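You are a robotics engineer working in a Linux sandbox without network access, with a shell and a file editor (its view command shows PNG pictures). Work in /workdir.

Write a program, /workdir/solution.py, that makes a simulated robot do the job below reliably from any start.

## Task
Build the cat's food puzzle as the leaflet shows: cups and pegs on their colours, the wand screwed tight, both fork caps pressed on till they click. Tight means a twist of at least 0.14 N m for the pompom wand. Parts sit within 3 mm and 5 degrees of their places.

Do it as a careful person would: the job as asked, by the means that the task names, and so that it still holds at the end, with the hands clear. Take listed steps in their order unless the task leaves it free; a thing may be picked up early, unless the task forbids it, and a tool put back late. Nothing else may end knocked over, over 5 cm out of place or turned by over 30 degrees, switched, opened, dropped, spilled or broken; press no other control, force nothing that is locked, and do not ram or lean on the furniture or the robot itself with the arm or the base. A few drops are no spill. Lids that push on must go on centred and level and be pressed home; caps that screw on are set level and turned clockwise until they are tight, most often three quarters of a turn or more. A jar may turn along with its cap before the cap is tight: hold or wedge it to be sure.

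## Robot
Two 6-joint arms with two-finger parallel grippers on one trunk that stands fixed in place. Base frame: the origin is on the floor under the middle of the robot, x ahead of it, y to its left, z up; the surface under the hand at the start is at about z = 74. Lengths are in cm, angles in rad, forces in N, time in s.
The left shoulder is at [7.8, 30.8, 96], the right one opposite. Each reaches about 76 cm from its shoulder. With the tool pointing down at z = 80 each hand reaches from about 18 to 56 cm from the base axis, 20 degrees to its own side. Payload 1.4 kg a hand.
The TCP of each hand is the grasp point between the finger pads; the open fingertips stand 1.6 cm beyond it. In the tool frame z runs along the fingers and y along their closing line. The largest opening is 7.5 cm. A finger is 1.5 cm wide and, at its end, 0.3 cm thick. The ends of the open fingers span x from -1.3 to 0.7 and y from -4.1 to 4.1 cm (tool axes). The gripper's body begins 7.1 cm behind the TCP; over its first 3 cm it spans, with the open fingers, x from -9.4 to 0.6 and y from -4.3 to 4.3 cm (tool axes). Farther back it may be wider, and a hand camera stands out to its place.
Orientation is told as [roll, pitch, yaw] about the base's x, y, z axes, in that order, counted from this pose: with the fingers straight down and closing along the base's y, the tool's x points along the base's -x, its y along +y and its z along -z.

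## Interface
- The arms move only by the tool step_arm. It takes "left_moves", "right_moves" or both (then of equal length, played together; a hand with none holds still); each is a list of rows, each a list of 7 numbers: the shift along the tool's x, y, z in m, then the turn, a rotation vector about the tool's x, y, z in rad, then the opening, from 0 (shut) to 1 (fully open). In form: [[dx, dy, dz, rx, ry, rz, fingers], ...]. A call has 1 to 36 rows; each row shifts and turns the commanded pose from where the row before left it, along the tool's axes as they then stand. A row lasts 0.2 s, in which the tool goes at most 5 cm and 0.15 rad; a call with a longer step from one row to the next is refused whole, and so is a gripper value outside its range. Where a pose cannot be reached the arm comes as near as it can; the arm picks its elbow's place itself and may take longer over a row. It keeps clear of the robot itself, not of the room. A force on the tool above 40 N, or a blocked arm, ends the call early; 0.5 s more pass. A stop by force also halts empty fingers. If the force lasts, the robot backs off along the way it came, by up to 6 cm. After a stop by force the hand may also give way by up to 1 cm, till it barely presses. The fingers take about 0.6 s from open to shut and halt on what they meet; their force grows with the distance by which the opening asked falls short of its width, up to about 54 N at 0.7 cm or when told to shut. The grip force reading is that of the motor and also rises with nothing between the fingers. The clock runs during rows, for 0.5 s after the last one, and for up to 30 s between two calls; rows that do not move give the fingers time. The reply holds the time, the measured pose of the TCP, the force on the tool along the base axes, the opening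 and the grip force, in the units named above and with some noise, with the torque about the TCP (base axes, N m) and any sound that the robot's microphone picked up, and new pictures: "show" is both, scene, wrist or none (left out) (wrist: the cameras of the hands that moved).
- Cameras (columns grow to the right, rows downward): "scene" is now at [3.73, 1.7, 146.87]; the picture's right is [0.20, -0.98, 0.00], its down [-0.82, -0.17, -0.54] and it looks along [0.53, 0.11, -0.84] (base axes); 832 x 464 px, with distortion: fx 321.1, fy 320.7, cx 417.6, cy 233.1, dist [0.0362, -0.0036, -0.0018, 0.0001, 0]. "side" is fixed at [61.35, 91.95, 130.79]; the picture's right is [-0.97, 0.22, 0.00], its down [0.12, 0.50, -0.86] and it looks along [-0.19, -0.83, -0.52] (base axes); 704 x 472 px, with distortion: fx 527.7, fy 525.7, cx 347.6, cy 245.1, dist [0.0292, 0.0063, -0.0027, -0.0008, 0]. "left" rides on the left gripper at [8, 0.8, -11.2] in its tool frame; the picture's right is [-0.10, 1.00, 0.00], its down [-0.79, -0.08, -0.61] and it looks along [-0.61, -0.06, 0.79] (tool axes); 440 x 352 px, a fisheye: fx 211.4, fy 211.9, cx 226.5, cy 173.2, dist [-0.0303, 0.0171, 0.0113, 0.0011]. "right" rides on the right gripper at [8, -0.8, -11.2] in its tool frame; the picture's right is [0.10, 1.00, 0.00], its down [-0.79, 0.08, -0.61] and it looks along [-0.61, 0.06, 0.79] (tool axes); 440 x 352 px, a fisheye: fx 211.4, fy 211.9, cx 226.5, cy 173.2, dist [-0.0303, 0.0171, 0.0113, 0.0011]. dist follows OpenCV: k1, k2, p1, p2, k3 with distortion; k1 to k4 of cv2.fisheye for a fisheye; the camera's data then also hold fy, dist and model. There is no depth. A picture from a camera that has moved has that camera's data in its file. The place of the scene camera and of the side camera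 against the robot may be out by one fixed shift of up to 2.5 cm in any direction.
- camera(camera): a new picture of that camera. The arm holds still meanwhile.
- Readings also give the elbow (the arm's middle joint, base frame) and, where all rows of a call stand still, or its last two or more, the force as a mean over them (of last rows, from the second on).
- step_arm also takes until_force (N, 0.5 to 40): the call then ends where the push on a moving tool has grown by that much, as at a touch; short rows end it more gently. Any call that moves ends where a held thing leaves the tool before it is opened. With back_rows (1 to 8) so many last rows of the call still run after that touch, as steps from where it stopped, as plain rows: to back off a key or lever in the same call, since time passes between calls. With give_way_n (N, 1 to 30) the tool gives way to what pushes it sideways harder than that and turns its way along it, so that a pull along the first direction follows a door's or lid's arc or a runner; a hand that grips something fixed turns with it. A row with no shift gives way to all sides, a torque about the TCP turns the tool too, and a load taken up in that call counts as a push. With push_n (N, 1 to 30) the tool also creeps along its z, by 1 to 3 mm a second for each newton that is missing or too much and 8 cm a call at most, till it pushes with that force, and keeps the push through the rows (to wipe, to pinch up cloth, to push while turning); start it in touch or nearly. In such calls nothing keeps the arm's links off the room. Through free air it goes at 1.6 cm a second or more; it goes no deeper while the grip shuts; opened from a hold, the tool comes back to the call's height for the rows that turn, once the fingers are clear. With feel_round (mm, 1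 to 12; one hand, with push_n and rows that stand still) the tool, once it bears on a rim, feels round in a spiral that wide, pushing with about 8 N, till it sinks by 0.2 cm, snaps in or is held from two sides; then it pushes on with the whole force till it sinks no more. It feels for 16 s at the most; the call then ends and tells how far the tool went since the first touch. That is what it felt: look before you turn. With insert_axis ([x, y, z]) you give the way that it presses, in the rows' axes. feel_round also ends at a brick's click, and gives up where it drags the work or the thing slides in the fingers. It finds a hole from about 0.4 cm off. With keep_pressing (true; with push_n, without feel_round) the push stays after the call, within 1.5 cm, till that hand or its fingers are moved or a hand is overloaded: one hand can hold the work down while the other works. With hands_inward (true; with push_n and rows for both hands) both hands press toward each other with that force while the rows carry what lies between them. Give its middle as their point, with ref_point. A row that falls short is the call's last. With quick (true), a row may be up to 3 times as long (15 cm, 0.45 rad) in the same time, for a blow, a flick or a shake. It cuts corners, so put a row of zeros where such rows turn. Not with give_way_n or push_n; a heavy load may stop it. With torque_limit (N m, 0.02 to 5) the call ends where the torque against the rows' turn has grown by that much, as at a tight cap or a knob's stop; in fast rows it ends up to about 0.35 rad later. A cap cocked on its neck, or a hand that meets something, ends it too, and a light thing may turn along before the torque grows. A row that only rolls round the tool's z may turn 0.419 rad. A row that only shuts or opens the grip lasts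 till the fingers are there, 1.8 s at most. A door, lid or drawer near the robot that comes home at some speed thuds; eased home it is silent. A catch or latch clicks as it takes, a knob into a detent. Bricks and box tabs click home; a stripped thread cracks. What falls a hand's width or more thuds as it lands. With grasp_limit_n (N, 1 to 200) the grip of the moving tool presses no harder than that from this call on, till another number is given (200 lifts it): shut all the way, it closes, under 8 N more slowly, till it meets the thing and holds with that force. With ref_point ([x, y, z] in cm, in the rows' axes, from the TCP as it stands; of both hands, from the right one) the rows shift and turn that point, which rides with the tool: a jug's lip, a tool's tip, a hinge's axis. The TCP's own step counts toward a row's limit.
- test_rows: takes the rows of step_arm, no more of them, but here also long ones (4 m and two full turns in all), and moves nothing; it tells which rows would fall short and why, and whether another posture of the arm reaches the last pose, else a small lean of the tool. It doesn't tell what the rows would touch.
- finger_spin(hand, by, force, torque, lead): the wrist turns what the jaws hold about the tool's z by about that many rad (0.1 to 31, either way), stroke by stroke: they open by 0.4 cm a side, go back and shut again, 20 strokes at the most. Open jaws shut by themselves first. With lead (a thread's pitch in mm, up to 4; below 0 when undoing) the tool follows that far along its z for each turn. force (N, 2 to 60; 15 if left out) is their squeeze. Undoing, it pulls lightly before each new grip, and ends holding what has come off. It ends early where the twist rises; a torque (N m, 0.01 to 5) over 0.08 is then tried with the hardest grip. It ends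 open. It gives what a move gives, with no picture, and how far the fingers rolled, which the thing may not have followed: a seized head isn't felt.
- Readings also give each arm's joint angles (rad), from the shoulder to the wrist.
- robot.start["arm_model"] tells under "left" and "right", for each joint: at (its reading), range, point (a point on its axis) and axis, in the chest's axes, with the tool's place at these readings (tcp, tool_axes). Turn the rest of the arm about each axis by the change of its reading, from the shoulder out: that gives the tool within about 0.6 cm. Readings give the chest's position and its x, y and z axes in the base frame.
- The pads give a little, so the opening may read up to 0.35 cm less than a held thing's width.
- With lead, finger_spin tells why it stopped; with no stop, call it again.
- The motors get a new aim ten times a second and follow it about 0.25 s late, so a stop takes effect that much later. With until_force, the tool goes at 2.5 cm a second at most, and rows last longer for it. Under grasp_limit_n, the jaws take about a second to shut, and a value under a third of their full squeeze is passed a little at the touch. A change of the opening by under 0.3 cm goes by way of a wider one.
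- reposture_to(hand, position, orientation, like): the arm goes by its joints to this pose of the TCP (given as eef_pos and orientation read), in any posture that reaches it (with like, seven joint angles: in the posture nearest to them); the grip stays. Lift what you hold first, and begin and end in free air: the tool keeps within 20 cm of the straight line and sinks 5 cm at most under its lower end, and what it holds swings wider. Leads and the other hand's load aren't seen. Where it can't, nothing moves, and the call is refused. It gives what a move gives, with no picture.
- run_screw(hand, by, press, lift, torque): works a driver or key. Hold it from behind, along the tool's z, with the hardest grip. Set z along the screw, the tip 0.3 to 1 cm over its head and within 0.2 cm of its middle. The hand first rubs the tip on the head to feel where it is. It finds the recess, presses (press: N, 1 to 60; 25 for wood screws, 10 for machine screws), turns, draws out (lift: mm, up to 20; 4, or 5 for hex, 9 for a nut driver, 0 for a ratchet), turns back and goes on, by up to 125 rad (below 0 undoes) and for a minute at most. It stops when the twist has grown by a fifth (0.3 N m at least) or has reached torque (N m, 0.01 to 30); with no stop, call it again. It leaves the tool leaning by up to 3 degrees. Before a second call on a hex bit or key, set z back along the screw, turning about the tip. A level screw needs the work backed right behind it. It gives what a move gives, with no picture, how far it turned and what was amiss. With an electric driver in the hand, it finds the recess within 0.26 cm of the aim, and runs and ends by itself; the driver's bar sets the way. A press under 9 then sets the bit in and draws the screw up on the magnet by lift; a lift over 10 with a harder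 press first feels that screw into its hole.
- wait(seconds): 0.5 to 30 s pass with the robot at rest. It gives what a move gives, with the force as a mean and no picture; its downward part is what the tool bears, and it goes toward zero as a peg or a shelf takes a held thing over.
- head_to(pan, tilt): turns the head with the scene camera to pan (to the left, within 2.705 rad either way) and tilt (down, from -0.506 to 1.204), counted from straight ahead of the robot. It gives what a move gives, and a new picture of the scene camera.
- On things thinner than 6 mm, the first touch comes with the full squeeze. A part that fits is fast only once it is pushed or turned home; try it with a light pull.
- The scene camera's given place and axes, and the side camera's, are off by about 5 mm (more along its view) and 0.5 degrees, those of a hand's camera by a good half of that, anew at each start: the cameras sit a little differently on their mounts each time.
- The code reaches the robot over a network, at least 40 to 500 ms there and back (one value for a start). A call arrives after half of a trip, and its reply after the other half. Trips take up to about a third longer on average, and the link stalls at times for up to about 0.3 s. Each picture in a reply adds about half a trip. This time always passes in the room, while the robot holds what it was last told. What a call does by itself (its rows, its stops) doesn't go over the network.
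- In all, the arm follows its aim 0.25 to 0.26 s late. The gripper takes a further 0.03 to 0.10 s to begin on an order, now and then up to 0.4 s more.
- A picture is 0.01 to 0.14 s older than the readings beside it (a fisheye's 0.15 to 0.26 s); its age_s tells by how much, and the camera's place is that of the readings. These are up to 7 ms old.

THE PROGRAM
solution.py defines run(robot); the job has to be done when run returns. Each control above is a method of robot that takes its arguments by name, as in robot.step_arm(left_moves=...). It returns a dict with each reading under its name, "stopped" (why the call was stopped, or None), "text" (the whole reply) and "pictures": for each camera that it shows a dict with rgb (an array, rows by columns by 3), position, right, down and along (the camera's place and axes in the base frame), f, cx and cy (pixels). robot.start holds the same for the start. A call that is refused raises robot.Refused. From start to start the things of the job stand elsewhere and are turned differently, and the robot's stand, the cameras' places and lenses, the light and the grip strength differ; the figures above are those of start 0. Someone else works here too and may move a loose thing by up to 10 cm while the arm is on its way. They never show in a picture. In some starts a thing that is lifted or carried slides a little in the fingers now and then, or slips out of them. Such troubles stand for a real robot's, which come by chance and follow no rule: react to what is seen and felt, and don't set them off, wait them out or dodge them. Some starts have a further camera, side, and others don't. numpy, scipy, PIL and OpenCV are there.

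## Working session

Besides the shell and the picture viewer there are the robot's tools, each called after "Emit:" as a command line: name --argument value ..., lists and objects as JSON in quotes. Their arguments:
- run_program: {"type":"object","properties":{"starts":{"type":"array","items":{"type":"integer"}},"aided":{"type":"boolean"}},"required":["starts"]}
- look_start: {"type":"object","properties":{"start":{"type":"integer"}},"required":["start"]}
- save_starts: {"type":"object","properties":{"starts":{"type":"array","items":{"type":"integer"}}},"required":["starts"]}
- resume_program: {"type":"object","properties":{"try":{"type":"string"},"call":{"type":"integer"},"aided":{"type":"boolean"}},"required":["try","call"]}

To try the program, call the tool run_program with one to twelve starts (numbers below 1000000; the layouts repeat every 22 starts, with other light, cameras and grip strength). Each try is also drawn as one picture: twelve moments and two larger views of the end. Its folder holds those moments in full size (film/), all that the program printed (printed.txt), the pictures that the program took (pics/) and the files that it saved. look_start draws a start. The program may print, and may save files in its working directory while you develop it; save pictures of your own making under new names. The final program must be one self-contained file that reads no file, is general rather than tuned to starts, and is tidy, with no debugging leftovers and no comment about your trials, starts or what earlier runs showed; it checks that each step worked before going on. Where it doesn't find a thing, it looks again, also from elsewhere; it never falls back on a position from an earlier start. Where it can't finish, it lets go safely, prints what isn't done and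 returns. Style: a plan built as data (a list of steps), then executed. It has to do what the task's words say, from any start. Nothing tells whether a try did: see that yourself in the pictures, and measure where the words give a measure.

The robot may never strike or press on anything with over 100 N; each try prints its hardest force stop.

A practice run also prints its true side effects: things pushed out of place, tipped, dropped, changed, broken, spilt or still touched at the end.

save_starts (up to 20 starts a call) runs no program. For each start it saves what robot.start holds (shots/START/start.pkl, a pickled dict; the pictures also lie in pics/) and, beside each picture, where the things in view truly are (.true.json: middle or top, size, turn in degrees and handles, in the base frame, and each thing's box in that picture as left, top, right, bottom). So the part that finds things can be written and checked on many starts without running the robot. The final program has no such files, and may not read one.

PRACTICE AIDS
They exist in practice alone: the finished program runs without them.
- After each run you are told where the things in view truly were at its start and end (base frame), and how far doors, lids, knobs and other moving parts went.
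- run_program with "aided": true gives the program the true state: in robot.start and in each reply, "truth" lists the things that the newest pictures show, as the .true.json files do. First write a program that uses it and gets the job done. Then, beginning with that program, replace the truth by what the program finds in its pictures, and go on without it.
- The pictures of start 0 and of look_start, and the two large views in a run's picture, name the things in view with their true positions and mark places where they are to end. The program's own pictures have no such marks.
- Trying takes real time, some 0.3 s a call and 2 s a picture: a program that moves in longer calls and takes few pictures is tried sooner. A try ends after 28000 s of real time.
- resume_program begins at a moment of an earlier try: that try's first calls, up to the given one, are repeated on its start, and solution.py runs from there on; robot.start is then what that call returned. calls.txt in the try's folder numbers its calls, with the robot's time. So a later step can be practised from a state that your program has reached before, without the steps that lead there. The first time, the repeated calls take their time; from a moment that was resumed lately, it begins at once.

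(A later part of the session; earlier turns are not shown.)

```bash
cd /workdir; cat src/a_geometry.py src/b_shapes.py src/c_vision.py
```

```text
"""Builds the cat's food puzzle with two arms, a head camera and two hand cameras.

Lengths are in cm and angles in rad. A pose is a 4 x 4 matrix in the base frame.
"""
import itertools
import math
from dataclasses import dataclass, field

import cv2
import numpy as np
from scipy.ndimage import gaussian_filter1d
from scipy.spatial import ConvexHull
from scipy.spatial.transform import Rotation

# ----------------------------------------------------------------------------- geometry

DEG = math.pi / 180
UP = np.array([0.0, 0.0, 1.0])
DOWN = np.diag([-1.0, 1.0, -1.0])


def rot(v):
    return cv2.Rodrigues(np.asarray(v, float))[0]


def rotvec(R):
    return Rotation.from_matrix(R).as_rotvec()


def rx(a):
    return rot([a, 0, 0])


def ry(a):
    return rot([0, a, 0])


def rz(a):
    return rot([0, 0, a])


def pose(R=None, p=(0, 0, 0)):
    T = np.eye(4)
    if R is not None:
        T[:3, :3] = R
    T[:3, 3] = p
    return T


def at(x, y, z, yaw=0.0):
    return pose(rz(yaw), (x, y, z))


def inv(T):
    return pose(T[:3, :3].T, -T[:3, :3].T @ T[:3, 3])


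def apply(T, points):
    return np.asarray(points, float) @ T[:3, :3].T + T[:3, 3]


def shifted(T, d):
    return pose(T[:3, :3], T[:3, 3] + d)


def raised(T, h):
    return shifted(T, h * UP)


def nudged(T, twist):
    """T turned about its own origin by twist[:3] and shifted by twist[3:], both in base axes."""
    return pose(rot(twist[:3]) @ T[:3, :3], T[:3, 3] + twist[3:])


def between(A, B):
    """The twist that nudges A to B."""
    return np.r_[rotvec(B[:3, :3] @ A[:3, :3].T), B[:3, 3] - A[:3, 3]]


def turned(T, v, about):
    R = rot(v)
    return pose(R @ T[:3, :3], about + R @ (T[:3, 3] - about))


def norm(v):
    return float(np.linalg.norm(v))


def unit(v):
    return v / (np.linalg.norm(v, axis=-1, keepdims=True) + 1e-12)


def wrap(a):
    return (a + math.pi) % (2 * math.pi) - math.pi


def heading(T):
    return math.atan2(T[1, 0], T[0, 0])


def angle(u, v):
    return math.acos(np.clip(unit(u) @ unit(v), -1, 1))


def aligning(u, v):
    """The rotation vector that takes direction u to v."""
    return unit(np.cross(u, v)) * angle(u, v)


def tool_axes(yaw, tilt=0.0):
    """Fingers closing level, pointing down and leaning by tilt toward the heading yaw."""
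    return rz(yaw) @ ry(-tilt) @ DOWN


# ----------------------------------------------------------------------------- kinematics

SIDE = {"left": 1.0, "right": -1.0}
JOINT_RANGE = np.array([[-2.58, 3.01], [-1.53, 2.05], [0.035, 3.05], [-1.535, 1.535], [0.035, 3.1], [-2.059, 2.059]])
UPPER_ARM, FOREARM, FOREARM_BEND = 26.4, math.hypot(24.5, 6.0), math.atan2(6.0, 24.5)
FLANGE = np.array([[0, 0, 1], [0, 1, 0], [-1, 0, 0.0]])


def arm_base(side):
    return np.array([6.0, 30.0 * SIDE[side], 96.0])


def forward(side, q):
    """The tool's pose at these joint angles, and the places of the elbow and the wrist."""
    s = SIDE[side]
    R = rz(-s * q[0])
    elbow = arm_base(side) + R @ [2, 0, 0] + R @ ry(q[1]) @ [0, 0, UPPER_ARM]
    R = R @ ry(q[1] + q[2] - math.pi / 2)
    wrist = elbow + R @ [24.5, 0, 6.0]
    R = R @ ry(q[3])
    hand = wrist + R @ [7.4, 0, 0]
    R = R @ rz(s * (q[4] - math.pi / 2)) @ rx(-s * q[5])
    return pose(R @ FLANGE, hand + R @ [16.63, 0, -4.4]), elbow, wrist


def joints(side, T):
    """Joint angles for one tool pose or a stack of them, and the reach to spare in cm."""
    s = SIDE[side]
    y, z = T[..., :3, 1], T[..., :3, 2]
    w = T[..., :3, 3] - 4.4 * T[..., :3, 0] - 16.63 * z - arm_base(side)
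    swing = np.arctan2(w[..., 1], w[..., 0])
    c, n = np.cos(swing), np.sin(swing)
    aside = np.arcsin(np.clip(c * z[..., 1] - n * z[..., 0], -1, 1))
    pitch = np.arctan2(-z[..., 2], c * z[..., 0] + n * z[..., 1])
    out = np.hypot(w[..., 0], w[..., 1]) - 2 - 7.4 * np.cos(pitch)
    high = w[..., 2] + 7.4 * np.sin(pitch)
    span = np.hypot(out, high)
    bend = np.arccos(np.clip((span**2 - UPPER_ARM**2 - FOREARM**2) / (2 * UPPER_ARM * FOREARM), -1, 1))
    shoulder = np.arctan2(out, high) - np.arctan2(FOREARM * np.sin(bend), UPPER_ARM + FOREARM * np.cos(bend))
    elbow = bend + FOREARM_BEND
    y_out, y_side = c * y[..., 0] + n * y[..., 1], c * y[..., 1] - n * y[..., 0]
    y_along = np.cos(pitch) * y_out - np.sin(pitch) * y[..., 2]
    roll = np.arctan2(np.sin(pitch) * y_out + np.cos(pitch) * y[..., 2], np.cos(aside) * y_side - np.sin(aside) * y_along)
    q = np.stack([-s * swing, shoulder, elbow, pitch - shoulder - elbow + math.pi / 2, math.pi / 2 + s * aside, -s * roll], -1)
    return q, UPPER_ARM + FOREARM - span


def room(side, T):
    """How far inside the arm's range a pose lies, in cm; a joint's degree counts as a quarter of a cm."""
    q, spare = joints(side, T)
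    inside = np.minimum(q - JOINT_RANGE[:, 0], JOINT_RANGE[:, 1] - q).min(-1)
    return np.minimum(spare, inside / DEG / 4)


# ----------------------------------------------------------------------------- shapes

TABLE = 74.0
COLOURS = {
    "table": (150, 151, 156), "wood": (225, 197, 148), "edge": (150, 115, 70), "hole": (75, 48, 22), "dark": (88, 62, 48),
    "pit": (22, 14, 10), "fork": (178, 125, 65), "black": (36, 36, 40), "white": (232, 232, 232), "steel": (175, 185, 200),
    "pink": (205, 125, 150), "purple": (95, 45, 125), "teal": (35, 105, 105), "orange": (215, 115, 35),
    "green": (60, 120, 55), "red": (175, 35, 28), "yellow": (190, 150, 35), "blue": (28, 70, 140),
    "red ring": (215, 75, 60), "yellow ring": (230, 208, 80), "blue ring": (68, 115, 175),
    "orange ring": (230, 152, 75), "green ring": (88, 148, 80), "robot": (52, 52, 54), "paper": (232, 228, 218),
}


class Solid:
    """A convex piece: the planes of its faces, and points along its edges with the two faces that meet there."""

    def __init__(self, corners, colour=None, ball=False, spacing=0.2):
        self.corners, self.colour, self.ball = np.asarray(corners, float), colour, ball
        hull = ConvexHull(self.corners)
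        self.planes, face = np.unique(np.round(hull.equations, 5) + 0.0, axis=0, return_inverse=True)
        face = face.ravel()
        self.middle = (self.corners.min(0) + self.corners.max(0)) / 2
        self.radius = np.linalg.norm(self.corners - self.middle, axis=1).max()
        points, tangents, faces = [], [], []
        for i, (simplex, neighbours) in enumerate(zip(hull.simplices, hull.neighbors)):
            for k, j in enumerate(neighbours):
                if j > i and self.planes[face[i], :3] @ self.planes[face[j], :3] < 0.9999:
                    a, b = self.corners[np.delete(simplex, k)]
                    n = max(1, round(norm(b - a) / spacing))
                    points.append(a + (b - a) * (np.arange(n)[:, None] + 0.5) / n)
                    tangents += [unit(b - a)] * n
                    faces += [(face[i], face[j])] * n
        self.points, self.tangents, self.faces = np.concatenate(points), np.array(tangents), np.array(faces)

    def silhouette(self, eye):
        if self.ball:
            d = eye - self.middle
            u = unit(np.cross(d, [0.3, 0.5, 0.8]))
            ring = circle(1, 48) @ [u, np.cross(unit(d), u)]
            lean = min(self.radius / norm(d), 0.9)
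            return self.middle + self.radius * (ring * math.sqrt(1 - lean**2) + unit(d) * lean), np.cross(unit(d), ring), ring
        front = (self.planes[:, :3] @ eye + self.planes[:, 3] > 0)[self.faces]
        rim = front[:, 0] != front[:, 1]
        return self.points[rim], self.tangents[rim], self.planes[self.faces[rim], :3].sum(1)

    def distance(self, points):
        return (points @ self.planes[:, :3].T + self.planes[:, 3]).max(-1)


def circle(r, n=32):
    a = np.arange(n) * 2 * math.pi / n
    return r * np.c_[np.cos(a), np.sin(a)]


def box(x, y, z, colour=None, spacing=0.2):
    """A box; each side is given by its two ends or by half its length."""
    return Solid(list(itertools.product(*[s if np.ndim(s) else (-s, s) for s in (x, y, z)])), colour, spacing=spacing)


def lathe(profile, colour=None, n=32, T=np.eye(4)):
    return Solid(apply(T, [(*p, z) for r, z in profile for p in circle(r, n)]), colour)


def slab(profile, half, colour=None):
    return Solid([(x, y, z) for y, z in profile for x in (-half, half)], colour)


def ball(r, z, colour):
    corners = [(*p, z + r * math.sin(a)) for a in np.linspace(-1.4, 1.4, 9) for p in circle(r * math.cos(a), 12)]
    return Solid(corners, colour, ball=True)


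def marking(corners, z, inside, outside, spacing=0.25):
    """A level, anticlockwise outline with a known colour on either side."""
    rows = []
    for a, b in zip(corners, np.roll(corners, -1, 0)):
        n, t = max(1, round(norm(b - a) / spacing)), unit(b - a)
        rows += [(*(a + (b - a) * (i + 0.5) / n), z, *t, 0, t[1], -t[0], 0, *COLOURS[inside], *COLOURS[outside]) for i in range(n)]
    return np.array(rows)


def disc(x, y, r):
    n = max(12, round(r * 24))
    return circle(r / math.cos(math.pi / n), n) + (x, y)


def oblong(x, y, dx, dy):
    return np.array([(x - dx, y - dy), (x + dx, y - dy), (x + dx, y + dy), (x - dx, y + dy)])


class Shape:
    """Convex solids and markings that make up a thing."""

    def __init__(self, solids, markings=()):
        self.solids = solids
        self.markings = np.concatenate(markings) if len(markings) else np.zeros((0, 15))
        self.corners = np.concatenate([s.corners for s in solids])
        self.middle = (self.corners.min(0) + self.corners.max(0)) / 2
        self.radius = np.linalg.norm(self.corners - self.middle, axis=1).max()

    def edges(self, eye):
        parts = [np.c_[np.hstack(rim), np.zeros((len(rim[0]), 3))] for rim in (s.silhouette(eye) for s in self.solids)]
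        m = self.markings[self.markings[:, 2] < eye[2]]
        rows = np.concatenate(parts + [np.c_[m[:, :9], tone(m[:, 9:12]) - tone(m[:, 12:])]])
        return rows[:, :3], rows[:, 3:6], rows[:, 6:9], rows[:, 9:]

    def distance(self, points):
        return np.min([s.distance(points) for s in self.solids], 0)


@dataclass(eq=False)
class Thing:
    """Something in the room. A vague thing only hides and hinders: its shape is a rough one."""
    kind: str
    shape: Shape
    colour: str
    T: np.ndarray = None
    vague: bool = False


# ----------------------------------------------------------------------------- pictures


class View:
    """One picture with its lens, and the camera's pose as told (given) and as it is believed to be (T)."""

    def __init__(self, picture):
        self.rgb = np.asarray(picture["rgb"])
        self.image = self.rgb.astype(np.float32)
        U, _, V = np.linalg.svd(np.array([picture["right"], picture["down"], picture["along"]], float).T)
        self.given = pose(U @ V, picture["position"])
        self.T = self.given.copy()
        self.f = np.array([picture["f"], picture.get("fy", picture["f"])], float)
        self.centre = np.array([picture["cx"], picture["cy"]], float)
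        self.k = np.r_[np.asarray(picture.get("dist", ()), float), np.zeros(5)][:5]
        self.fisheye = picture.get("model") == "fisheye"
        self.size = np.array(self.rgb.shape[1::-1])

    @property
    def eye(self):
        return self.T[:3, 3]

    def project(self, points):
        Q, k = (np.asarray(points, float) - self.eye) @ self.T[:3, :3], self.k
        if self.fisheye:
            r = np.hypot(Q[..., 0], Q[..., 1]) + 1e-9
            t = np.arctan2(r, Q[..., 2])
            s = t * t
            flat = Q[..., :2] * (t * (1 + s * (k[0] + s * (k[1] + s * (k[2] + s * k[3])))) / r)[..., None]
        else:
            depth = np.maximum(Q[..., 2], 1e-3)
            x, y = np.clip(Q[..., 0] / depth, -2, 2), np.clip(Q[..., 1] / depth, -2, 2)
            s = x * x + y * y
            d = 1 + s * (k[0] + s * (k[1] + s * k[4]))
            flat = np.stack([x * d + 2 * k[2] * x * y + k[3] * (s + 2 * x * x),
                             y * d + k[2] * (s + 2 * y * y) + 2 * k[3] * x * y], -1)
        return flat * self.f + self.centre

    def rays(self, pixels):
        m, k = (np.asarray(pixels, float) - self.centre) / self.f, self.k
        if self.fisheye:
            d = np.linalg.norm(m, axis=-1, keepdims=True) + 1e-9
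            t = d
            for _ in range(6):
                s = t * t
                t = d / (1 + s * (k[0] + s * (k[1] + s * (k[2] + s * k[3]))))
            local = np.concatenate([m / d * np.sin(t), np.cos(t)], -1)
        else:
            m = cv2.undistortPoints(m.reshape(-1, 1, 2), np.eye(3), k).reshape(m.shape)
            local = unit(np.concatenate([m, np.ones(m.shape[:-1] + (1,))], -1))
        return local @ self.T[:3, :3].T

    def on_level(self, pixels, z):
        d = self.rays(pixels)
        return self.eye + d * ((z - self.eye[2]) / np.minimum(d[..., 2], -1e-3))[..., None]

    def shows(self, pixels, border=4):
        inside = ((pixels > border) & (pixels < self.size - 1 - border)).all(-1)
        return inside & (np.linalg.norm(pixels - self.centre, axis=-1) < 226 - border) if self.fisheye else inside

    def sample(self, pixels, image=None, how=cv2.INTER_CUBIC):
        image = self.image if image is None else image
        grid = pixels.reshape(-1, pixels.shape[-2], 2).astype(np.float32)
        values = cv2.remap(image, grid, None, how, borderMode=cv2.BORDER_REPLICATE)
        return values.reshape(pixels.shape[:-1] + image.shape[2:])


def tone(rgb):
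    """Log colour as two hue axes and a brightness axis. Differences of tones don't depend on the light's colour."""
    return np.log(np.clip(rgb, 0, 255) + 10.0) @ TONE_AXES


TONE_AXES = np.array([[0.707, 0.408, 0.26], [-0.707, 0.408, 0.26], [0.0, -0.816, 0.26]])


def cast(eye, rays, things, swell=0.0):
    """For each ray: how far off it meets the first thing, that thing's index (-1: none) and its colour."""
    far = np.where(rays[:, 2] < -1e-3, (TABLE - eye[2]) / np.minimum(rays[:, 2], -1e-3), 1e4)
    hit = np.full(len(rays), -1)
    colour = np.tile(np.array(COLOURS["table"], float), (len(rays), 1))
    for i, thing in enumerate(things):
        pad = swell if thing.vague else 0.0
        start, d = apply(inv(thing.T), eye), rays @ thing.T[:3, :3]
        for solid in thing.shape.solids:
            to = solid.middle - start
            near = np.flatnonzero(d @ to > math.sqrt(max(to @ to - (solid.radius + pad) ** 2, 0)) - 1e-6 - (norm(to) < solid.radius + pad) * 1e3)
            if not len(near):
                continue
            slope = d[near] @ solid.planes[:, :3].T
            t = -(solid.planes[:, :3] @ start + solid.planes[:, 3] - pad) / np.where(abs(slope) < 1e-9, 1e-9, slope)
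            enter, leave = np.where(slope < 0, t, -1e9).max(1), np.where(slope >= 0, t, 1e9).min(1)
            first = (enter < leave) & (enter > 0) & (enter < far[near])
            near = near[first]
            far[near], hit[near], colour[near] = enter[first], i, COLOURS[solid.colour or thing.colour]
    return far, hit, colour


@dataclass
class Outline:
    """Points on a thing's visible edges (in its own frame), the edges' normals in the picture and the tone step across them."""
    thing: object
    points: np.ndarray
    normals: np.ndarray
    steps: np.ndarray
    pixels: np.ndarray = None
    found: np.ndarray = None

    def misses(self, view):
        return np.sum((view.project(apply(self.thing.T, self.points)) - self.pixels) * self.normals, 1)

    def agreeing(self, view, within=0.9):
        return self.found & (abs(self.misses(view)) < within) if len(self.points) else np.zeros(0, bool)


def outline(view, thing, things):
    """What should show of a thing's silhouette and markings among all the things."""
    local, tangent, outward, marked = thing.shape.edges(apply(inv(thing.T), view.eye))
    R = thing.T[:3, :3]
    points = apply(thing.T, local)
    pixels = view.project(points)
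    along = view.project(points + 0.02 * tangent @ R.T) - pixels
    normals = unit(along[:, ::-1] * [1, -1])
    normals *= np.sign(np.sum(normals * (view.project(points + 0.02 * outward @ R.T) - pixels), 1))[:, None]
    keep = view.shows(pixels) & ((points - view.eye) @ view.T[:3, 2] > 1)
    cell = np.c_[np.floor(pixels / 2.5), np.round(np.arctan2(normals[:, 1], normals[:, 0]) / 1.6)]
    keep = np.flatnonzero(keep)[np.unique(cell[keep], axis=0, return_index=True)[1]]
    local, points, pixels, normals, marked = local[keep], points[keep], pixels[keep], normals[keep], marked[keep]
    if not len(local):
        return Outline(thing, local, normals, marked, pixels, np.zeros(0, bool))
    things = [thing] + [t for t in things if t is not thing]
    rays = view.rays(pixels + np.array([0, -1.2, 2.0])[:, None, None] * normals)
    far, hit, colour = (a.reshape((3, -1) + a.shape[1:]) for a in cast(view.eye, rays.reshape(-1, 3), things, 0.25))
    vague = np.array([t.vague for t in things] + [False])[hit]
    depth = np.linalg.norm(points - view.eye, axis=1)
    plain = ~marked.any(1)
    steps = np.where(plain[:, None], tone(colour[1]) - tone(colour[2]), marked)
    keep = (far[0] > depth - 0.25) & (hit[1] == 0) & ~vague[2] & (np.linalg.norm(steps, axis=1) > 0.09)
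    keep &= np.where(plain, (hit[2] <= 0) | (far[2] > depth - 0.8), hit[2] == 0)
    return Outline(thing, local[keep], normals[keep], steps[keep], pixels[keep], np.zeros(keep.sum(), bool))


def likeness(seen, wanted):
    """How well tone steps in the picture match the wanted ones, from 0 to about 1."""
    size = np.linalg.norm(wanted, axis=-1)
    along = np.sum(seen * wanted, -1) / size
    return np.clip(along / np.minimum(size, 0.5), 0, 1.3) * np.clip(along / (np.linalg.norm(seen, axis=-1) + 0.02), 0, 1) ** 2


def match(view, line, reach):
    """Moves each of an outline's pixels across its edge, by up to reach, to where the picture shows that edge."""
    if not len(line.points):
        return line
    s = np.arange(-reach - 2.5, reach + 2.51, 0.5)
    across = line.pixels[:, None] + s[:, None] * line.normals[:, None]
    side = (line.normals[:, ::-1] * [1, -1])[:, None]
    profile = np.clip(sum(view.sample(across + k * side) for k in (-0.8, 0, 0.8)) / 3, 0, 255)
    tones = tone(profile)
    step = tones[:, :-6] - tones[:, 6:]
    like = likeness(step, line.steps[:, None])
    strength = np.linalg.norm(step, axis=-1)
    score = like * (0.7 + 0.3 * strength / (strength.max(1, keepdims=True) + 1e-6)) * np.exp(-0.5 * (s[3:-3] / (0.9 * reach)) ** 2)
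    rows, j = np.arange(len(score)), score.argmax(1)
    light = (profile / 255) ** GAMMA
    slope = -gaussian_filter1d(np.einsum("nsc,nc->ns", light, light[rows, j] - light[rows, j + 6]), 1.3, axis=1, order=1)
    near = np.clip(j[:, None] + 3 + np.arange(-3, 4), 1, len(s) - 2)
    k = near[rows, slope[rows[:, None], near].argmax(1)]
    a, b, c = slope[rows, k - 1], slope[rows, k], slope[rows, k + 1]
    offset = s[k] + 0.5 * np.clip(0.5 * (a - c) / (a - 2 * b + c - 1e-12), -1, 1)
    line.pixels = line.pixels + offset[:, None] * line.normals
    line.found = (like[rows, j] > 0.25) & (b >= a) & (b >= c)
    return line


GAMMA = 1.0


def levers(view, line, about):
    """How each miss of an outline grows with a twist of its thing about a point."""
    points = apply(line.thing.T, line.points)
    here = view.project(points)
    pull = np.stack([np.sum((view.project(points + 0.01 * e) - here) * line.normals, 1) for e in np.eye(3)], 1) / 0.01
    return np.c_[np.cross(points - about, pull), pull]


def trust(view, line, reach):
    """Weights of an outline's points in a fit: those far off count little, and many count as fewer."""
    scale = max(0.45, reach / 5)
    return line.found / (1 + (line.misses(view) / scale) ** 2) ** 1.5 / (scale**2 * max(1.5, math.sqrt(line.found.sum()) / 5))


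def fit(views, thing, things, freedom, reaches=(6, 4, 2.5, 2)):
    """Fits a thing's pose to pictures. The columns of freedom are the twists it may take, each as long as is likely.

    Returns the share of its outline that the pictures bear out, and the number of those points."""
    start, x = thing.T, np.zeros(freedom.shape[1])
    for reach in reaches:
        lines = [(view, match(view, outline(view, thing, things), reach)) for view in views]
        lines = [(view, line) for view, line in lines if len(line.points)]
        for _ in range(4):
            H, g = np.eye(len(x)), x.copy()
            for view, line in lines:
                J, w = levers(view, line, thing.T[:3, 3]) @ freedom, trust(view, line, reach)
                H += J.T @ (J * w[:, None])
                g += J.T @ (w * line.misses(view))
            x = x - np.linalg.solve(H, g)
            thing.T = nudged(start, freedom @ x)
    good = sum(int(line.agreeing(view).sum()) for view, line in lines)
    return good / max(1, sum(len(line.points) for _, line in lines)), good
```

```bash
cd /workdir; cat dev/dims.py dev/base2.py dev/ba3.py dev/explore_lib.py dev/e4.py dev/kin.py; cat dev/boardfit.py; cat truth.py; cat dev/mont.py
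```

```text
DIM=dict(bt=2.4,ht=1.6,hw=12.0,hl=10.3,hx=0,hy=0,
 hfu=-8.6,hfv=-4.7,hku=4.4,hkv=-4.7,hpu=-8.6,hpv=3.8,hpv2=8.2,hwu=7.0,hwv=5.0,hr=0.47,
 wr=1.3,wh=1.2,wc=0.1,sr=0.45,br=1.3,bz=10.2,
 pr=0.8,pt=1.1,ptr=0.45,pc=0.15,tall=6.8,short=4.5,
 kw=1.8,kt=0.5,kh=7.4,kn=0.5,kd=5.6,kc=0.2,
 fl=4.2,ft=0.3,fh=4.4,fv=3.6,
 cr=2.1,ch=3.0,cc=0.1,ci=1.85,
 lp=1.75,lz0=0.6,lz1=0.9,lr=2.25,ls=0.65,lk=0.85,lkz=2.4,lh=3.0,
 al=2.1,aw=0.8,ah=1.4,
 dr=2.3,dl=4.0,xr=0.4,xl=6.2)
def shapes(d):
    g=type('d',(),d); S={}
    m=[marking(disc(u,-6.6,2.8),g.bt,c+' ring','wood') for u,c in ((-12.2,'red'),(-6.2,'yellow'),(-0.2,'blue'))]
    m+=[marking(oblong(u,5,.51,1.81),g.bt,'hole','wood') for u in (-13.6,-2.6)]+[marking(oblong(u,-4.8,.32,4.22),g.bt,'hole','wood',0.4) for u in (6.6,10.2,13.8)]
    for c,v,us in (('orange',8,(4.8,9.2,13.6)),('green',3.6,(7,11.4))):
        for u in us: m+=[marking(disc(u,v,1.2),g.bt,c+' ring','wood'),marking(disc(u,v,.46),g.bt,'hole','wood')]
    S['board']=Shape([box(16,10.5,(0,g.bt),spacing=0.5)],m)
    S['holder']=Shape([box(g.hw,g.hl,(0,g.ht),spacing=0.4)],[marking(disc(g.hpu+u,v,g.hr),g.ht,'pit','dark') for u,v in ((4.6,g.hpv),(6.9,g.hpv2))])
    S['wand']=Shape([lathe([(g.wr,0),(g.wr,g.wh-g.wc),(g.wr-g.wc,g.wh)],'black'),lathe([(g.sr,g.wh),(g.sr,g.bz)],'fork',24),ball(g.br,g.bz,'pink')])
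    for k in ('tall','short'):
        S[k]=Shape([lathe([(g.ptr,0),(g.ptr,g.pt)],n=24),lathe([(g.pr,g.pt),(g.pr,d[k]-g.pc),(g.pr-g.pc,d[k])])])
    S['fork']=Shape([box(g.kt,g.kw,(0,g.kd))]+[slab([(s*g.kw,g.kd-.5),(s*g.kw,g.kh),(s*(g.kn+g.kc),g.kh),(s*g.kn,g.kh-g.kc),(s*g.kn,g.kd-.5)],g.kt) for s in (-1,1)])
    w=g.fl/3
    S['fence']=Shape([box(g.ft,g.fl,(0,g.fv))]+[slab([(max(y-w,-g.fl),g.fv),(min(y+w,g.fl),g.fv),(y,g.fh)],g.ft) for y in (-g.fl,-w,w,g.fl)])
    S['cup']=Shape([lathe([(g.cr-g.cc,0),(g.cr,g.cc),(g.cr,g.ch)],n=48)])
    S['lid']=Shape([lathe([(g.lp,0),(g.lp,g.lz0)]),lathe([(g.lr,g.lz0),(g.lr,g.lz1)],n=48),lathe([(g.ls,g.lz1),(g.ls,g.lkz)],n=24),lathe([(g.lk,g.lkz),(g.lk,g.lh)],n=24)])
    S['cap']=Shape([box(g.aw,g.al,(0,g.ah))])
    X=pose(ry(math.pi/2)@rz(math.pi/6))
    S['drum']=Shape([lathe([(g.dr,-g.dl),(g.dr,g.dl)],n=6,T=X),lathe([(g.xr,-g.xl),(g.xr,g.xl)],'steel',16,X)])
    return S
FD=dict(fx=0.6,tipz=1.6,tipx=-0.5,bx=-3.6,t0=0.3,t1=0.62,t2=1.35,fx2=0.6,iy=0.0)
def finger(s,d=FD):
    g=type('d',(),d)
    def sec(z,x0,x1,t): return [(x,s*y,z) for x in (x0,x1) for y in (g.iy,g.iy+t)]
    z1,z2=-0.5,-2.5; bk=lambda z:g.tipx+(g.bx-g.tipx)*(g.tipz-z)/(g.tipz-z2)
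    return [Solid(sec(g.tipz,g.tipx,g.fx,g.t0)+sec(z1,bk(z1),g.fx,g.t1)),Solid(sec(z1,bk(z1),g.fx,g.t1)+sec(z2,g.bx,g.fx2,g.t2)),Solid(sec(z2,g.bx,g.fx2,g.t2)+sec(-5.3,-7.5,0.6,3.0)),box((-9.4,.6),sorted((0,3.0*s)),(-7.1,-5.3))]
import pickle,time,glob,json
for _f in ('a_geometry','b_shapes','c_vision'): exec(open(f'/workdir/src/{_f}.py').read())
exec(open('/workdir/dev/dims.py').read())
np.set_printoptions(precision=3,suppress=True,linewidth=160)
from scipy.optimize import least_squares
def save(im,f): cv2.imwrite(f,im[...,::-1])
def draw(v,lines,scale=3,crop=None):
    im=cv2.resize(v.rgb,None,fx=scale,fy=scale,interpolation=cv2.INTER_CUBIC)
    for l in lines:
        if not len(l.points): continue
        P=v.project(apply(l.thing.T,l.points)); ok=l.agreeing(v)
        for p,o in zip(P,ok): cv2.circle(im,(int(round(((p[0]+.5)*scale-.5)*8)),int(round(((p[1]+.5)*scale-.5)*8))),8,(0,255,0) if o else (255,0,255),-1,cv2.LINE_AA,3)
    if crop is not None:
        c,r=crop; im=cv2.copyMakeBorder(im,2000,2000,2000,2000,0); x,y=(np.clip(np.array(c),-100,900)*scale+2000).astype(int); r=int(r*scale); im=im[y-r:y+r,x-r:x+r]
    return im[::-1,::-1].copy() if v.fisheye else im
def tile(ims,cols):
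    h=max(i.shape[0] for i in ims); w=max(i.shape[1] for i in ims)
    ims=[cv2.copyMakeBorder(i,0,h-i.shape[0],0,w-i.shape[1],0) for i in ims]
    while len(ims)%cols: ims.append(ims[0]*0)
    return np.vstack([np.hstack(ims[i:i+cols]) for i in range(0,len(ims),cols)])
def read_pose(r,hand): return pose(Rotation.from_euler('xyz',r[hand+'_orientation']).as_matrix()@DOWN, r[hand+'_eef_pos'])
import sys
__name__='x'; exec(open('dev/ba2.py').read())
from scipy.spatial import cKDTree
d=dict(DIM); P={k:list(v) for k,v in P0.items()}
d.update(hwu=7.6,hwv=4.8,lk=0.7,ls=0.7,hw=11.8,bt=2.2,dr=2.5,dl=4.2); P['drum']=[65.3,47.3,10*DEG]; P['cap1']=[45.3,27.2,50*DEG]; P['holder']=[48.9,-25.2,-92*DEG]
d.update(hfu=-9.2,hku=3.8,hpu=-9.2,hwu=7.0)
for v in V: v.T[2,3]-=0.2
if len(sys.argv)>1: d,P,Ts=pickle.load(open('dev/ba3.pkl','rb')); [setattr(v,'T',T) for v,T in zip(V,Ts)]; d={**DIM,**d}
GAMMA=float(sys.argv[1]) if len(sys.argv)>1 else 1.0
keys=[k for k in d if k not in('hx','hy','ch','lh','tall','short','kh','fh','lkz','lp','ci','ptr')]; pk=[(k,i) for k in P for i in range(3) if i<2 or k in('holder','cap0','cap1','drum')]
def sil(v,t):
    l,tan,out,m=t.shape.edges(apply(inv(t.T),v.eye)); X=apply(t.T,l); R=t.T[:3,:3]; p=v.project(X)
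    n=unit((v.project(X+.02*tan@R.T)-p)[:,::-1]*[1,-1]); n*=np.sign(np.sum(n*(v.project(X+.02*out@R.T)-p),1))[:,None]
    return p,n
for it,reach in enumerate((9,7,5,4,3,2.5) if len(sys.argv)==1 else (2.5,2,2)):
    T=build(d,P); TP=[]
    for k in keys: TP.append(build({**d,k:d[k]+0.02},P))
    same=[[np.array_equal(a.T,b.T) and a.shape.corners.shape==b.shape.corners.shape and np.array_equal(a.shape.corners,b.shape.corners) and np.array_equal(a.shape.markings,b.shape.markings) for a,b in zip(T,Tp)] for Tp in TP]
    n=len(keys)+len(pk)+6*len(V); H=np.zeros((n,n)); g=np.zeros(n); st={}
    for iv,v in enumerate(V):
        G=grip(v)
        for it_,t in enumerate(T):
            if norm(t.T[:3,3]-v.eye)>(60 if it_<2 else 38): continue
            l=match(v,outline(v,t,T+G),reach)
            if l.found.sum()<4: continue
            J=np.zeros((len(l.points),n)); p0=v.project(apply(t.T,l.points))
            for ik,k in enumerate(keys):
                if same[ik][it_]: continue
                p,nn=sil(v,TP[ik][it_]); _,j=cKDTree(np.c_[p,nn*6]).query(np.c_[p0,l.normals*6])
                pb,nb=sil(v,t); 
                J[:,ik]=np.clip(np.sum((p[j]-p0)*unit(nn[j]+l.normals),1)/0.02,-40,40)
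            own='holder' if 1<=it_<=10 else t.kind
            if own in P:
                Lv=levers(v,l,np.r_[P[own][:2],74])
                for i,c in enumerate((3,4,2)):
                    if (own,i) in pk: J[:,len(keys)+pk.index((own,i))]=Lv[:,c]
            J[:,n-6*len(V)+6*iv:][:,:6]=-levers(v,l,v.eye)
            sc=max(0.4,reach/4); r=l.misses(v); w=l.found/(1+(r/sc)**2)**1.5/sc**2
            H+=J.T@(J*w[:,None]); g+=J.T@(w*r); st.setdefault(t.kind.rstrip('012'),[]).append(r[l.found])
    lam=np.r_[np.full(len(keys),400.),np.full(len(pk),10.),np.tile([3e4,3e4,3e4,100,100,100],len(V))]
    x=-np.linalg.solve(H+np.diag(lam),g)
    for k,dx in zip(keys,x): d[k]=float(max(d[k]+dx,0.01) if d[k]>0 else d[k]+dx)
    for (k,i),dx in zip(pk,x[len(keys):]): P[k][i]+=dx
    for iv,v in enumerate(V): v.T=nudged(v.T,x[n-6*len(V)+6*iv:][:6])
    print(reach,{k:round(float(1.48*np.median(abs(np.concatenate(r)))),2) for k,r in st.items()})
print({k:round(v,2) for k,v in d.items()}); print({k:np.round(v,2).tolist() for k,v in P.items()})
if GAMMA==1: pickle.dump((d,P,[v.T for v in V]),open('dev/ba3.pkl','wb'))
T=build(d,P); N={v.name:v for v in V}; ims=[]
for n,k in (('v3r14',10),('v5r14',6),('v5r19',2),('v3l35',15),('v3l35',20),('v5l47',21),('v3l39',21),('v3l39',11),('v3r26',17),('v5l50',14),('v5r17',8),('v3l37',19)):
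    v=N[n]; L=[match(v,outline(v,t,T+grip(v)),2) for t in T]; c=apply(T[k].T,T[k].shape.middle); r=T[k].shape.radius*1.15/norm(c-v.eye)*211
    ims.append(cv2.resize(draw(v,L,max(2,int(200/r)),(v.project(c),r)),(400,400)))
save(tile(ims,4),'v/a.png')
class Log:
    def __init__(s,robot): s.r=robot; s.log=[('start',{},robot.start,None)]; s.last=robot.start; s.Refused=robot.Refused
    def call(s,name,note=None,**kw):
        t=time.time(); r=getattr(s.r,name)(**kw); s.log.append((name,kw,r,note)); 
        if 'left_eef_pos' in r: s.last=r
        return r
    def save(s): pickle.dump(s.log,open('log.pkl','wb'))
class Hand:
    def __init__(s,log,hand): s.l=log; s.h=hand; s.cmd=read_pose(log.last,hand); s.g=1.0
    def rows(s,T,g=None,v=3.0,w=0.12):
        g=s.g if g is None else g
        dp=T[:3,3]-s.cmd[:3,3]; dr=rotvec(s.cmd[:3,:3].T@T[:3,:3])
        n=max(1,math.ceil(np.linalg.norm(dp)/v),math.ceil(np.linalg.norm(dr)/w)); out=[]; R=s.cmd[:3,:3]
        for i in range(n):
            out.append([*(R.T@dp/n/100),*(dr/n),g]); R=R@rot(dr/n)
        s.cmd=T.copy(); s.g=g
        return [[float(x) for x in r] for r in out]
    def go(s,T,g=None,still=0,v=3.0,w=0.12,**kw):
        rows=s.rows(T,g,v,w)+[[0,0,0,0,0,0,s.g]]*still
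        while rows:
            r=s.l.call('step_arm',note=(s.h,s.cmd.copy()),**{s.h+'_moves':rows[:36]},**kw); rows=rows[36:]
        M=read_pose(r,s.h)
        say(s.h,'t',r['time_s'],'cmd',np.round(T[:3,3],2),'err',np.round(M[:3,3]-T[:3,3],2),np.round(np.degrees(rotvec(M[:3,:3]@T[:3,:3].T)),2),'F',r[s.h+'_force'],r['stopped'],'slack',round(ik(s.h,T)[1],1))
        return r
    def look(s): return s.l.call('camera',camera=s.h)
def say(*a):
    with open('say.txt','a') as f: print(*a,file=f)
def run(robot):
    L=Log(robot); l=Hand(L,'left'); r=Hand(L,'right')
    try:
        D=math.radians
        r.go(pose(tool_R(D(-45),0),[22,-50,99]))
        l.go(pose(tool_R(D(0),0),[35,20,102]))
        x=L.call('head_to',pan=0.1,tilt=0.75); c=x['pictures']['scene']['position']
        p=np.array([33,-3,118.]); ray=p+[0,8,0]-c; ray/=np.linalg.norm(ray)
        z=np.array([0,-1,0.]); z-=ray*(z@ray); z/=np.linalg.norm(z)
        l.go(pose(tool_R(D(-45),D(45)),[36,8,108]))
        for y,gs in ((np.cross(z,ray),(1,0.3,0)),(ray,(0,)),(-ray,(0,)),(-np.cross(z,ray),(1,0))):
            T=pose(np.c_[np.cross(y,z),y,z],p); q,sl=ik('left',T); say(q,sl)
            if np.any(q<LIMITS[:,0]) or np.any(q>LIMITS[:,1]): continue
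            l.go(pose(tool_R(D(-90),D(85)),p))
            for g in gs:
                l.go(T,g=g,still=4); L.call('camera',camera='scene')
    finally: L.save()
import math, time, pickle
import numpy as np
import cv2
from scipy.spatial.transform import Rotation

DOWN = np.diag([-1.0, 1.0, -1.0])
SIDE = {"left": 1.0, "right": -1.0}
LIMITS = np.array([[-2.58, 3.01], [-1.53, 2.05], [0.035, 3.05], [-1.535, 1.535], [0.035, 3.10], [-2.059, 2.059]])
def rot(v): return Rotation.from_rotvec(v).as_matrix()
def rotvec(R): return Rotation.from_matrix(R).as_rotvec()
def rz(a): return rot([0,0,a])
def ry(a): return rot([0,a,0])
def rx(a): return rot([a,0,0])
def pose(R, p):
    T=np.eye(4); T[:3,:3]=R; T[:3,3]=p; return T
def inv(T): return pose(T[:3,:3].T, -T[:3,:3].T@T[:3,3])
def tool_R(yaw, tilt): return rz(yaw)@ry(-tilt)@DOWN
def fk(hand,q):
    s=SIDE[hand]; q=[q[i] for i in (0,1,3,4,5,6)] if len(q)==7 else q
    R=rz(-s*q[0]); p=np.array([6,30*s,96.0])+R@[2,0,0]
    R=R@ry(q[1]); p=p+R@[0,0,26.4]
    R=R@ry(q[2]-math.pi/2); p=p+R@[24.5,0,6.0]
    R=R@ry(q[3]); p=p+R@[7.4,0,0]
    R=R@rz(s*(q[4]-math.pi/2))@rx(-s*q[5])
    p=p+R@[16.63,0,-4.4]
    return pose(R@np.array([[0,0,1],[0,1,0],[-1,0,0.]]),p)
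def ik(hand,T):
    s=SIDE[hand]; R=T[:3,:3]; w=T[:3,3]-4.4*R[:,0]-16.63*R[:,2]-[6,30*s,96]
    az=math.atan2(w[1],w[0]); L=rz(-az)@R
    z=L[:,2]; beta=math.asin(np.clip(z[1],-1,1)); phi=math.atan2(-z[2],z[0])
    r=math.hypot(w[0],w[1])-2-7.4*math.cos(phi); h=w[2]+7.4*math.sin(phi)
    d=math.hypot(r,h); a,b=26.4,math.hypot(24.5,6)
    slack=a+b-d
    c=np.clip((d*d-a*a-b*b)/(2*a*b),-1,1); e=math.acos(c)
    q2=math.atan2(r,h)-math.atan2(b*math.sin(e),a+b*math.cos(e))
    q3=e+math.atan2(6,24.5)
    q4=phi-q2-(q3-math.pi/2)
    M=(ry(phi)@rz(beta)).T@L
    roll=math.atan2(M[2,1],M[1,1])
    return np.array([-s*az,q2,q3,q4,math.pi/2+s*beta,-s*roll]),slack
def read_pose(r,hand):
    return pose(Rotation.from_euler('xyz',r[hand+'_orientation']).as_matrix()@DOWN, r[hand+'_eef_pos'])
from scipy.optimize import least_squares
from scipy.ndimage import gaussian_filter1d
WOOD=np.array([225,195,140.]); 
COL=dict(red=(215,70,55),yellow=(228,205,75),blue=(65,115,170),orange=(228,150,70),green=(85,145,75),hole=(85,55,25),well=(140,105,60),table=(150,150,152))
B0=dict(cu0=-12.2,cu1=-6.2,cu2=-0.2,cv=-6.6,cr=2.15,cR=2.85,cRi=2.3,fu0=-13.6,fu1=-2.6,fv=5.0,fw=0.55,fl=1.85,ou0=4.8,ou1=9.2,ou2=13.6,ov=7.8,gu0=7.0,gu1=11.4,gv=3.4,pr=0.5,pR=1.2,su0=6.6,su1=10.2,su2=13.8,sv=-4.95,sw=0.35,sl=4.25)
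def circle(u,v,r,n):
    a=np.arange(n)*2*np.pi/n; d=np.c_[np.cos(a),np.sin(a),0*a]; return d*r+[u,v,0],d
def rect(u,v,w,l,nu,nv):
    P=[];N=[]
    for s in (-1,1):
        for t in (np.arange(nv)+.5)/nv*2-1: P.append([u+s*w,v+t*l*0.95,0]); N.append([s,0,0])
        for t in (np.arange(nu)+.5)/nu*2-1: P.append([u+t*w*(0.95 if nu>3 else 0.5),v+s*l,0]); N.append([0,s,0])
    return np.array(P,float),np.array(N,float)
def board_edges(b):
    E=[]
    def add(pn,cin,cout=None):
        e=np.log(np.array(COL[cin])+8.)-np.log((WOOD if cout is None else np.array(COL[cout]))+8.)
        E.append((pn[0],pn[1],np.tile(e,(len(pn[0]),1))))
    for i,c in enumerate(('red','yellow','blue')):
        add(circle(b[f'cu{i}'],b['cv'],b['cR'],36),c)
    for i in range(2): add(rect(b[f'fu{i}'],b['fv'],b['fw'],b['fl'],2,8),'hole')
    for i in range(3): add(rect(b[f'su{i}'],b['sv'],b['sw'],b['sl'],1,14),'hole')
    for k,c,n in (('o','orange',3),('g','green',2)):
        for i in range(n):
            add(circle(b[f'{k}u{i}'],b[k+'v'],b['pR'],16),c); add(circle(b[f'{k}u{i}'],b[k+'v'],b['pr'],10),'hole')
    P,N=rect(0,0,16,10.5,40,26); E.append((P,N,np.tile(np.log(WOOD+8)-np.log(np.array(COL['table'])+8.),(len(P),1))))
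    return [np.concatenate(x) for x in zip(*E)]
def grip_mask(v):
    g=cv2.GaussianBlur(v.img,(0,0),1); m=((g.max(2)<95)&(g.max(2)-g.min(2)<28)).astype(np.uint8)
    m=cv2.morphologyEx(m,cv2.MORPH_OPEN,np.ones((5,5)))
    return cv2.dilate(m,np.ones((9,9)))
def seek(v,P,N,E,reach,mask):
    uv=v.project(P); view=P-v.T[:3,3]
    t=v.project(P+0.05*np.cross([0,0,1],N))-uv; n=np.c_[t[:,1],-t[:,0]]; n/=np.linalg.norm(n,axis=1,keepdims=True)
    n*=np.sign(np.sum(n*(v.project(P+0.05*N)-uv),1))[:,None]
    h,w=mask.shape; ok=(uv[:,0]>4)&(uv[:,0]<w-5)&(uv[:,1]>4)&(uv[:,1]<h-5)&((view@v.T[:3,2])>1)
    ok[ok]=mask[uv[ok,1].astype(int),uv[ok,0].astype(int)]==0
    s=np.arange(-reach-2,reach+2.01,0.5); tt=np.c_[-n[:,1],n[:,0]]
    prof=sum(v.sample(uv[:,None]+s[None,:,None]*n[:,None]+k*tt[:,None]) for k in (-.8,0,.8))/3
    prof=np.clip(prof,0,255)
    lg=np.log(prof+8); step=lg[:,:-6]-lg[:,6:]; s2=s[3:-3]
    en=E/np.linalg.norm(E,axis=1,keepdims=True); dot=np.einsum('nsc,nc->ns',step,en); cos=dot/(np.linalg.norm(step,axis=2)+0.03)
    sc=np.minimum(dot/np.linalg.norm(E,axis=1,keepdims=True),1.2)*np.clip(cos,0,1)**3*np.exp(-0.5*(s2/(reach*0.9))**2)
    j=sc.argmax(1); i=np.arange(len(P)); best=sc[i,j]
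    d=prof[i,j]-prof[i,j+6]; g=-gaussian_filter1d(np.einsum('nsc,nc->ns',prof,d),1.2,axis=1,order=1)
    idx=np.clip(j[:,None]+3+np.arange(-3,4),1,len(s)-2); k=idx[i,g[i[:,None],idx].argmax(1)]
    a,b,c=g[i,k-1],g[i,k],g[i,k+1]; off=s[k]+0.5*np.clip(0.5*(a-c)/(a-2*b+c-1e-9),-1,1)
    ok&=(best>0.2)&(b>=a)&(b>=c)
    return ok,uv+off[:,None]*n,n,best
def delta(T,x): return pose(rot(x[:3])@T[:3,:3],T[:3,3]+x[3:])
def xf(T,P): return P@T[:3,:3].T+T[:3,3]
def fit_cam(v,F,b,verbose=False,coarse=True):
    P,N,E=board_edges(b); P=xf(F,P); N=N@F[:3,:3].T; mask=grip_mask(v) if v.fish else np.zeros(v.img.shape[:2],np.uint8)
    def facing(): 
        outer=np.arange(len(P))>=len(P)-132
        return ~(outer&(np.sum(N*(v.T[:3,3]-P),1)>-1))
    if coarse:
        best=(-1,None); T0=v.T.copy(); lg=np.log(cv2.GaussianBlur(v.img,(0,0),1.5)+8); en=E/np.linalg.norm(E,axis=1,keepdims=True)**2
        for a in np.arange(-8,8.1,1):
          for c in np.arange(-8,8.1,1):
           for e in (-3,0,3):
            T=T0@pose(rot(np.radians([a,c,e])),[0,0,0]); q=v.sample(np.stack([v.project(P-0.3*N,T),v.project(P+0.3*N,T)]),lg)
            st=q[0]-q[1]; dot=np.sum(st*en,1); cos=dot*np.linalg.norm(E,axis=1)/(np.linalg.norm(st,axis=1)+0.03)
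            s=np.sum(np.clip(dot,0,0.6)*np.clip(cos,0,1)**3)
            if s>best[0]: best=(s,T)
        v.T=best[1]
    for reach in (8,6,4,3,2.5,2.5):
        ok,q,n,w=seek(v,P,N,E,reach,mask); ok&=facing()
        if ok.sum()<40: return None
        T0=v.T.copy()
        f=lambda x: np.r_[np.sum((v.project(P[ok],delta(T0,x))-q[ok])*n[ok],1),x[:3]*10,x[3:]*0.5]
        r=least_squares(f,np.zeros(6),loss='cauchy',f_scale=max(0.3,reach/8)); v.T=delta(T0,r.x)
    res=r.fun[:-6]
    return dict(ok=ok,q=q,n=n,rms=1.48*np.median(abs(res)),cnt=(abs(res)<0.7).sum())
def draw(v,pts,scale=3,cols=((255,0,255),(0,255,0),(0,255,255),(255,255,0))):
    im=cv2.resize(v.rgb,None,fx=scale,fy=scale,interpolation=cv2.INTER_CUBIC)
    for q,c in zip(pts,cols):
        for p in q:
            if np.all(np.abs(p)<3000): cv2.circle(im,(int(round(((p[0]+.5)*scale-.5)*8)),int(round(((p[1]+.5)*scale-.5)*8))),8,c,-1,cv2.LINE_AA,3)
    return im[::-1,::-1].copy() if v.fish else im
def views(run,cams=('left','right')):
    out=[];last=None
    for i,(name,kw,r,note) in enumerate(pickle.load(open(f'/workdir/runs/{run}/log.pkl','rb'))):
        if 'left_eef_pos' in r: last=r
        for c,p in (r.get('pictures') or {}).items():
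            if c in cams:
                v=View(p); v.name=c; v.i=i; v.read=last; v.truth=r.get('truth'); out.append(v)
    return out
B1=dict(cu0=-12.2,cu1=-6.2,cu2=-0.2,cv=-6.6,cr=2.15,cR=2.8,cRi=2.3,fu0=-13.6,fu1=-2.6,fv=5.0,fw=0.5,fl=1.8,ou0=4.8,ou1=9.2,ou2=13.6,ov=8.0,gu0=7.0,gu1=11.4,gv=3.6,pr=0.45,pR=1.2,su0=6.6,su1=10.2,su2=13.8,sv=-4.8,sw=0.31,sl=4.21)
def grav_model(h,q,x):
    p2=q[1]; p3=q[1]+q[2]-math.pi/2; p4=p3+q[3]
    g=[math.sin(p2),math.cos(p3),math.cos(p4)*math.sin(q[4]),math.sin(p4)*math.cos(q[4])]
    dq=x[:6].copy(); dq[1]+=x[12]*(g[0]+g[1]*0.8+g[2]*.3); dq[2]+=x[13]*(g[1]+g[2]*.4); dq[3]+=x[14]*g[2]; dq[4]+=x[15]*g[3]
    return fk(h,q+dq)
def calibrated(run,F,cams=('left','right')):
    V=views(run,cams)
    for h in cams:
        W=[v for v in V if v.name==h]
        C=inv(read_pose(W[0].read,h))@W[0].T0
        for v in W:
            v.q=ik(h,v.T0@inv(C))[0]; r=fit_cam(v,F,B1); v.cnt=r['cnt'] if r else 0
        G=[v for v in W if v.cnt>170]
        def cam(v,x): return grav_model(h,v.q,x)@pose(rot(x[6:9]),x[9:12])@C
        def f(x):
            o=[]
            for v in G:
                A=cam(v,x)@inv(C); B=v.T@inv(C); o.append(np.r_[np.degrees(rotvec(B[:3,:3]@A[:3,:3].T))/0.15,(B[:3,3]-A[:3,3])/0.1])
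            return np.r_[np.ravel(o),x[:6]/0.05,x[6:9]/0.006,x[9:12]/0.25,x[12:]/0.015]
        s=least_squares(f,np.zeros(16),loss='soft_l1'); print(h,len(G),len(W),np.degrees(s.x[:9]),s.x[9:12])
        for v in W:
            if v.cnt<=170:
                v.T=cam(v,s.x); T=v.T.copy(); r=fit_cam(v,F,B1,coarse=False); v.cnt=r['cnt'] if r else 0
                if v.cnt<120: v.T=T
            v.C=pose(rot(s.x[6:9]),s.x[9:12])@C; v.tool=v.T@inv(v.C)
    return V
import json,glob
def truth(s):
    out={}
    for f in sorted(glob.glob(f'shots/{s}/pics/*.true.json')):
        for t in json.load(open(f))['things']:
            out[(t['name'],tuple(t['centre']))]=t
    return list(out.values())
import sys
from PIL import Image, ImageDraw
def mont(files,out,cols=3,scale=1.5,rot=True):
    ims=[Image.open(f).convert('RGB') for f in files]
    w,h=int(ims[0].width*scale),int(ims[0].height*scale)
    W=Image.new('RGB',(w*cols,h*((len(ims)+cols-1)//cols)))
    for j,(i,f) in enumerate(zip(ims,files)):
        if rot and i.width==440: i=i.rotate(180)
        i=i.resize((w,h),Image.BICUBIC); ImageDraw.Draw(i).text((4,4),f.split('/')[-1],fill=(255,255,0))
        W.paste(i,((j%cols)*w,(j//cols)*h))
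    W.save(out)
if __name__=='__main__':
    mont(sys.argv[4:],sys.argv[1],int(sys.argv[2]),float(sys.argv[3]))
```

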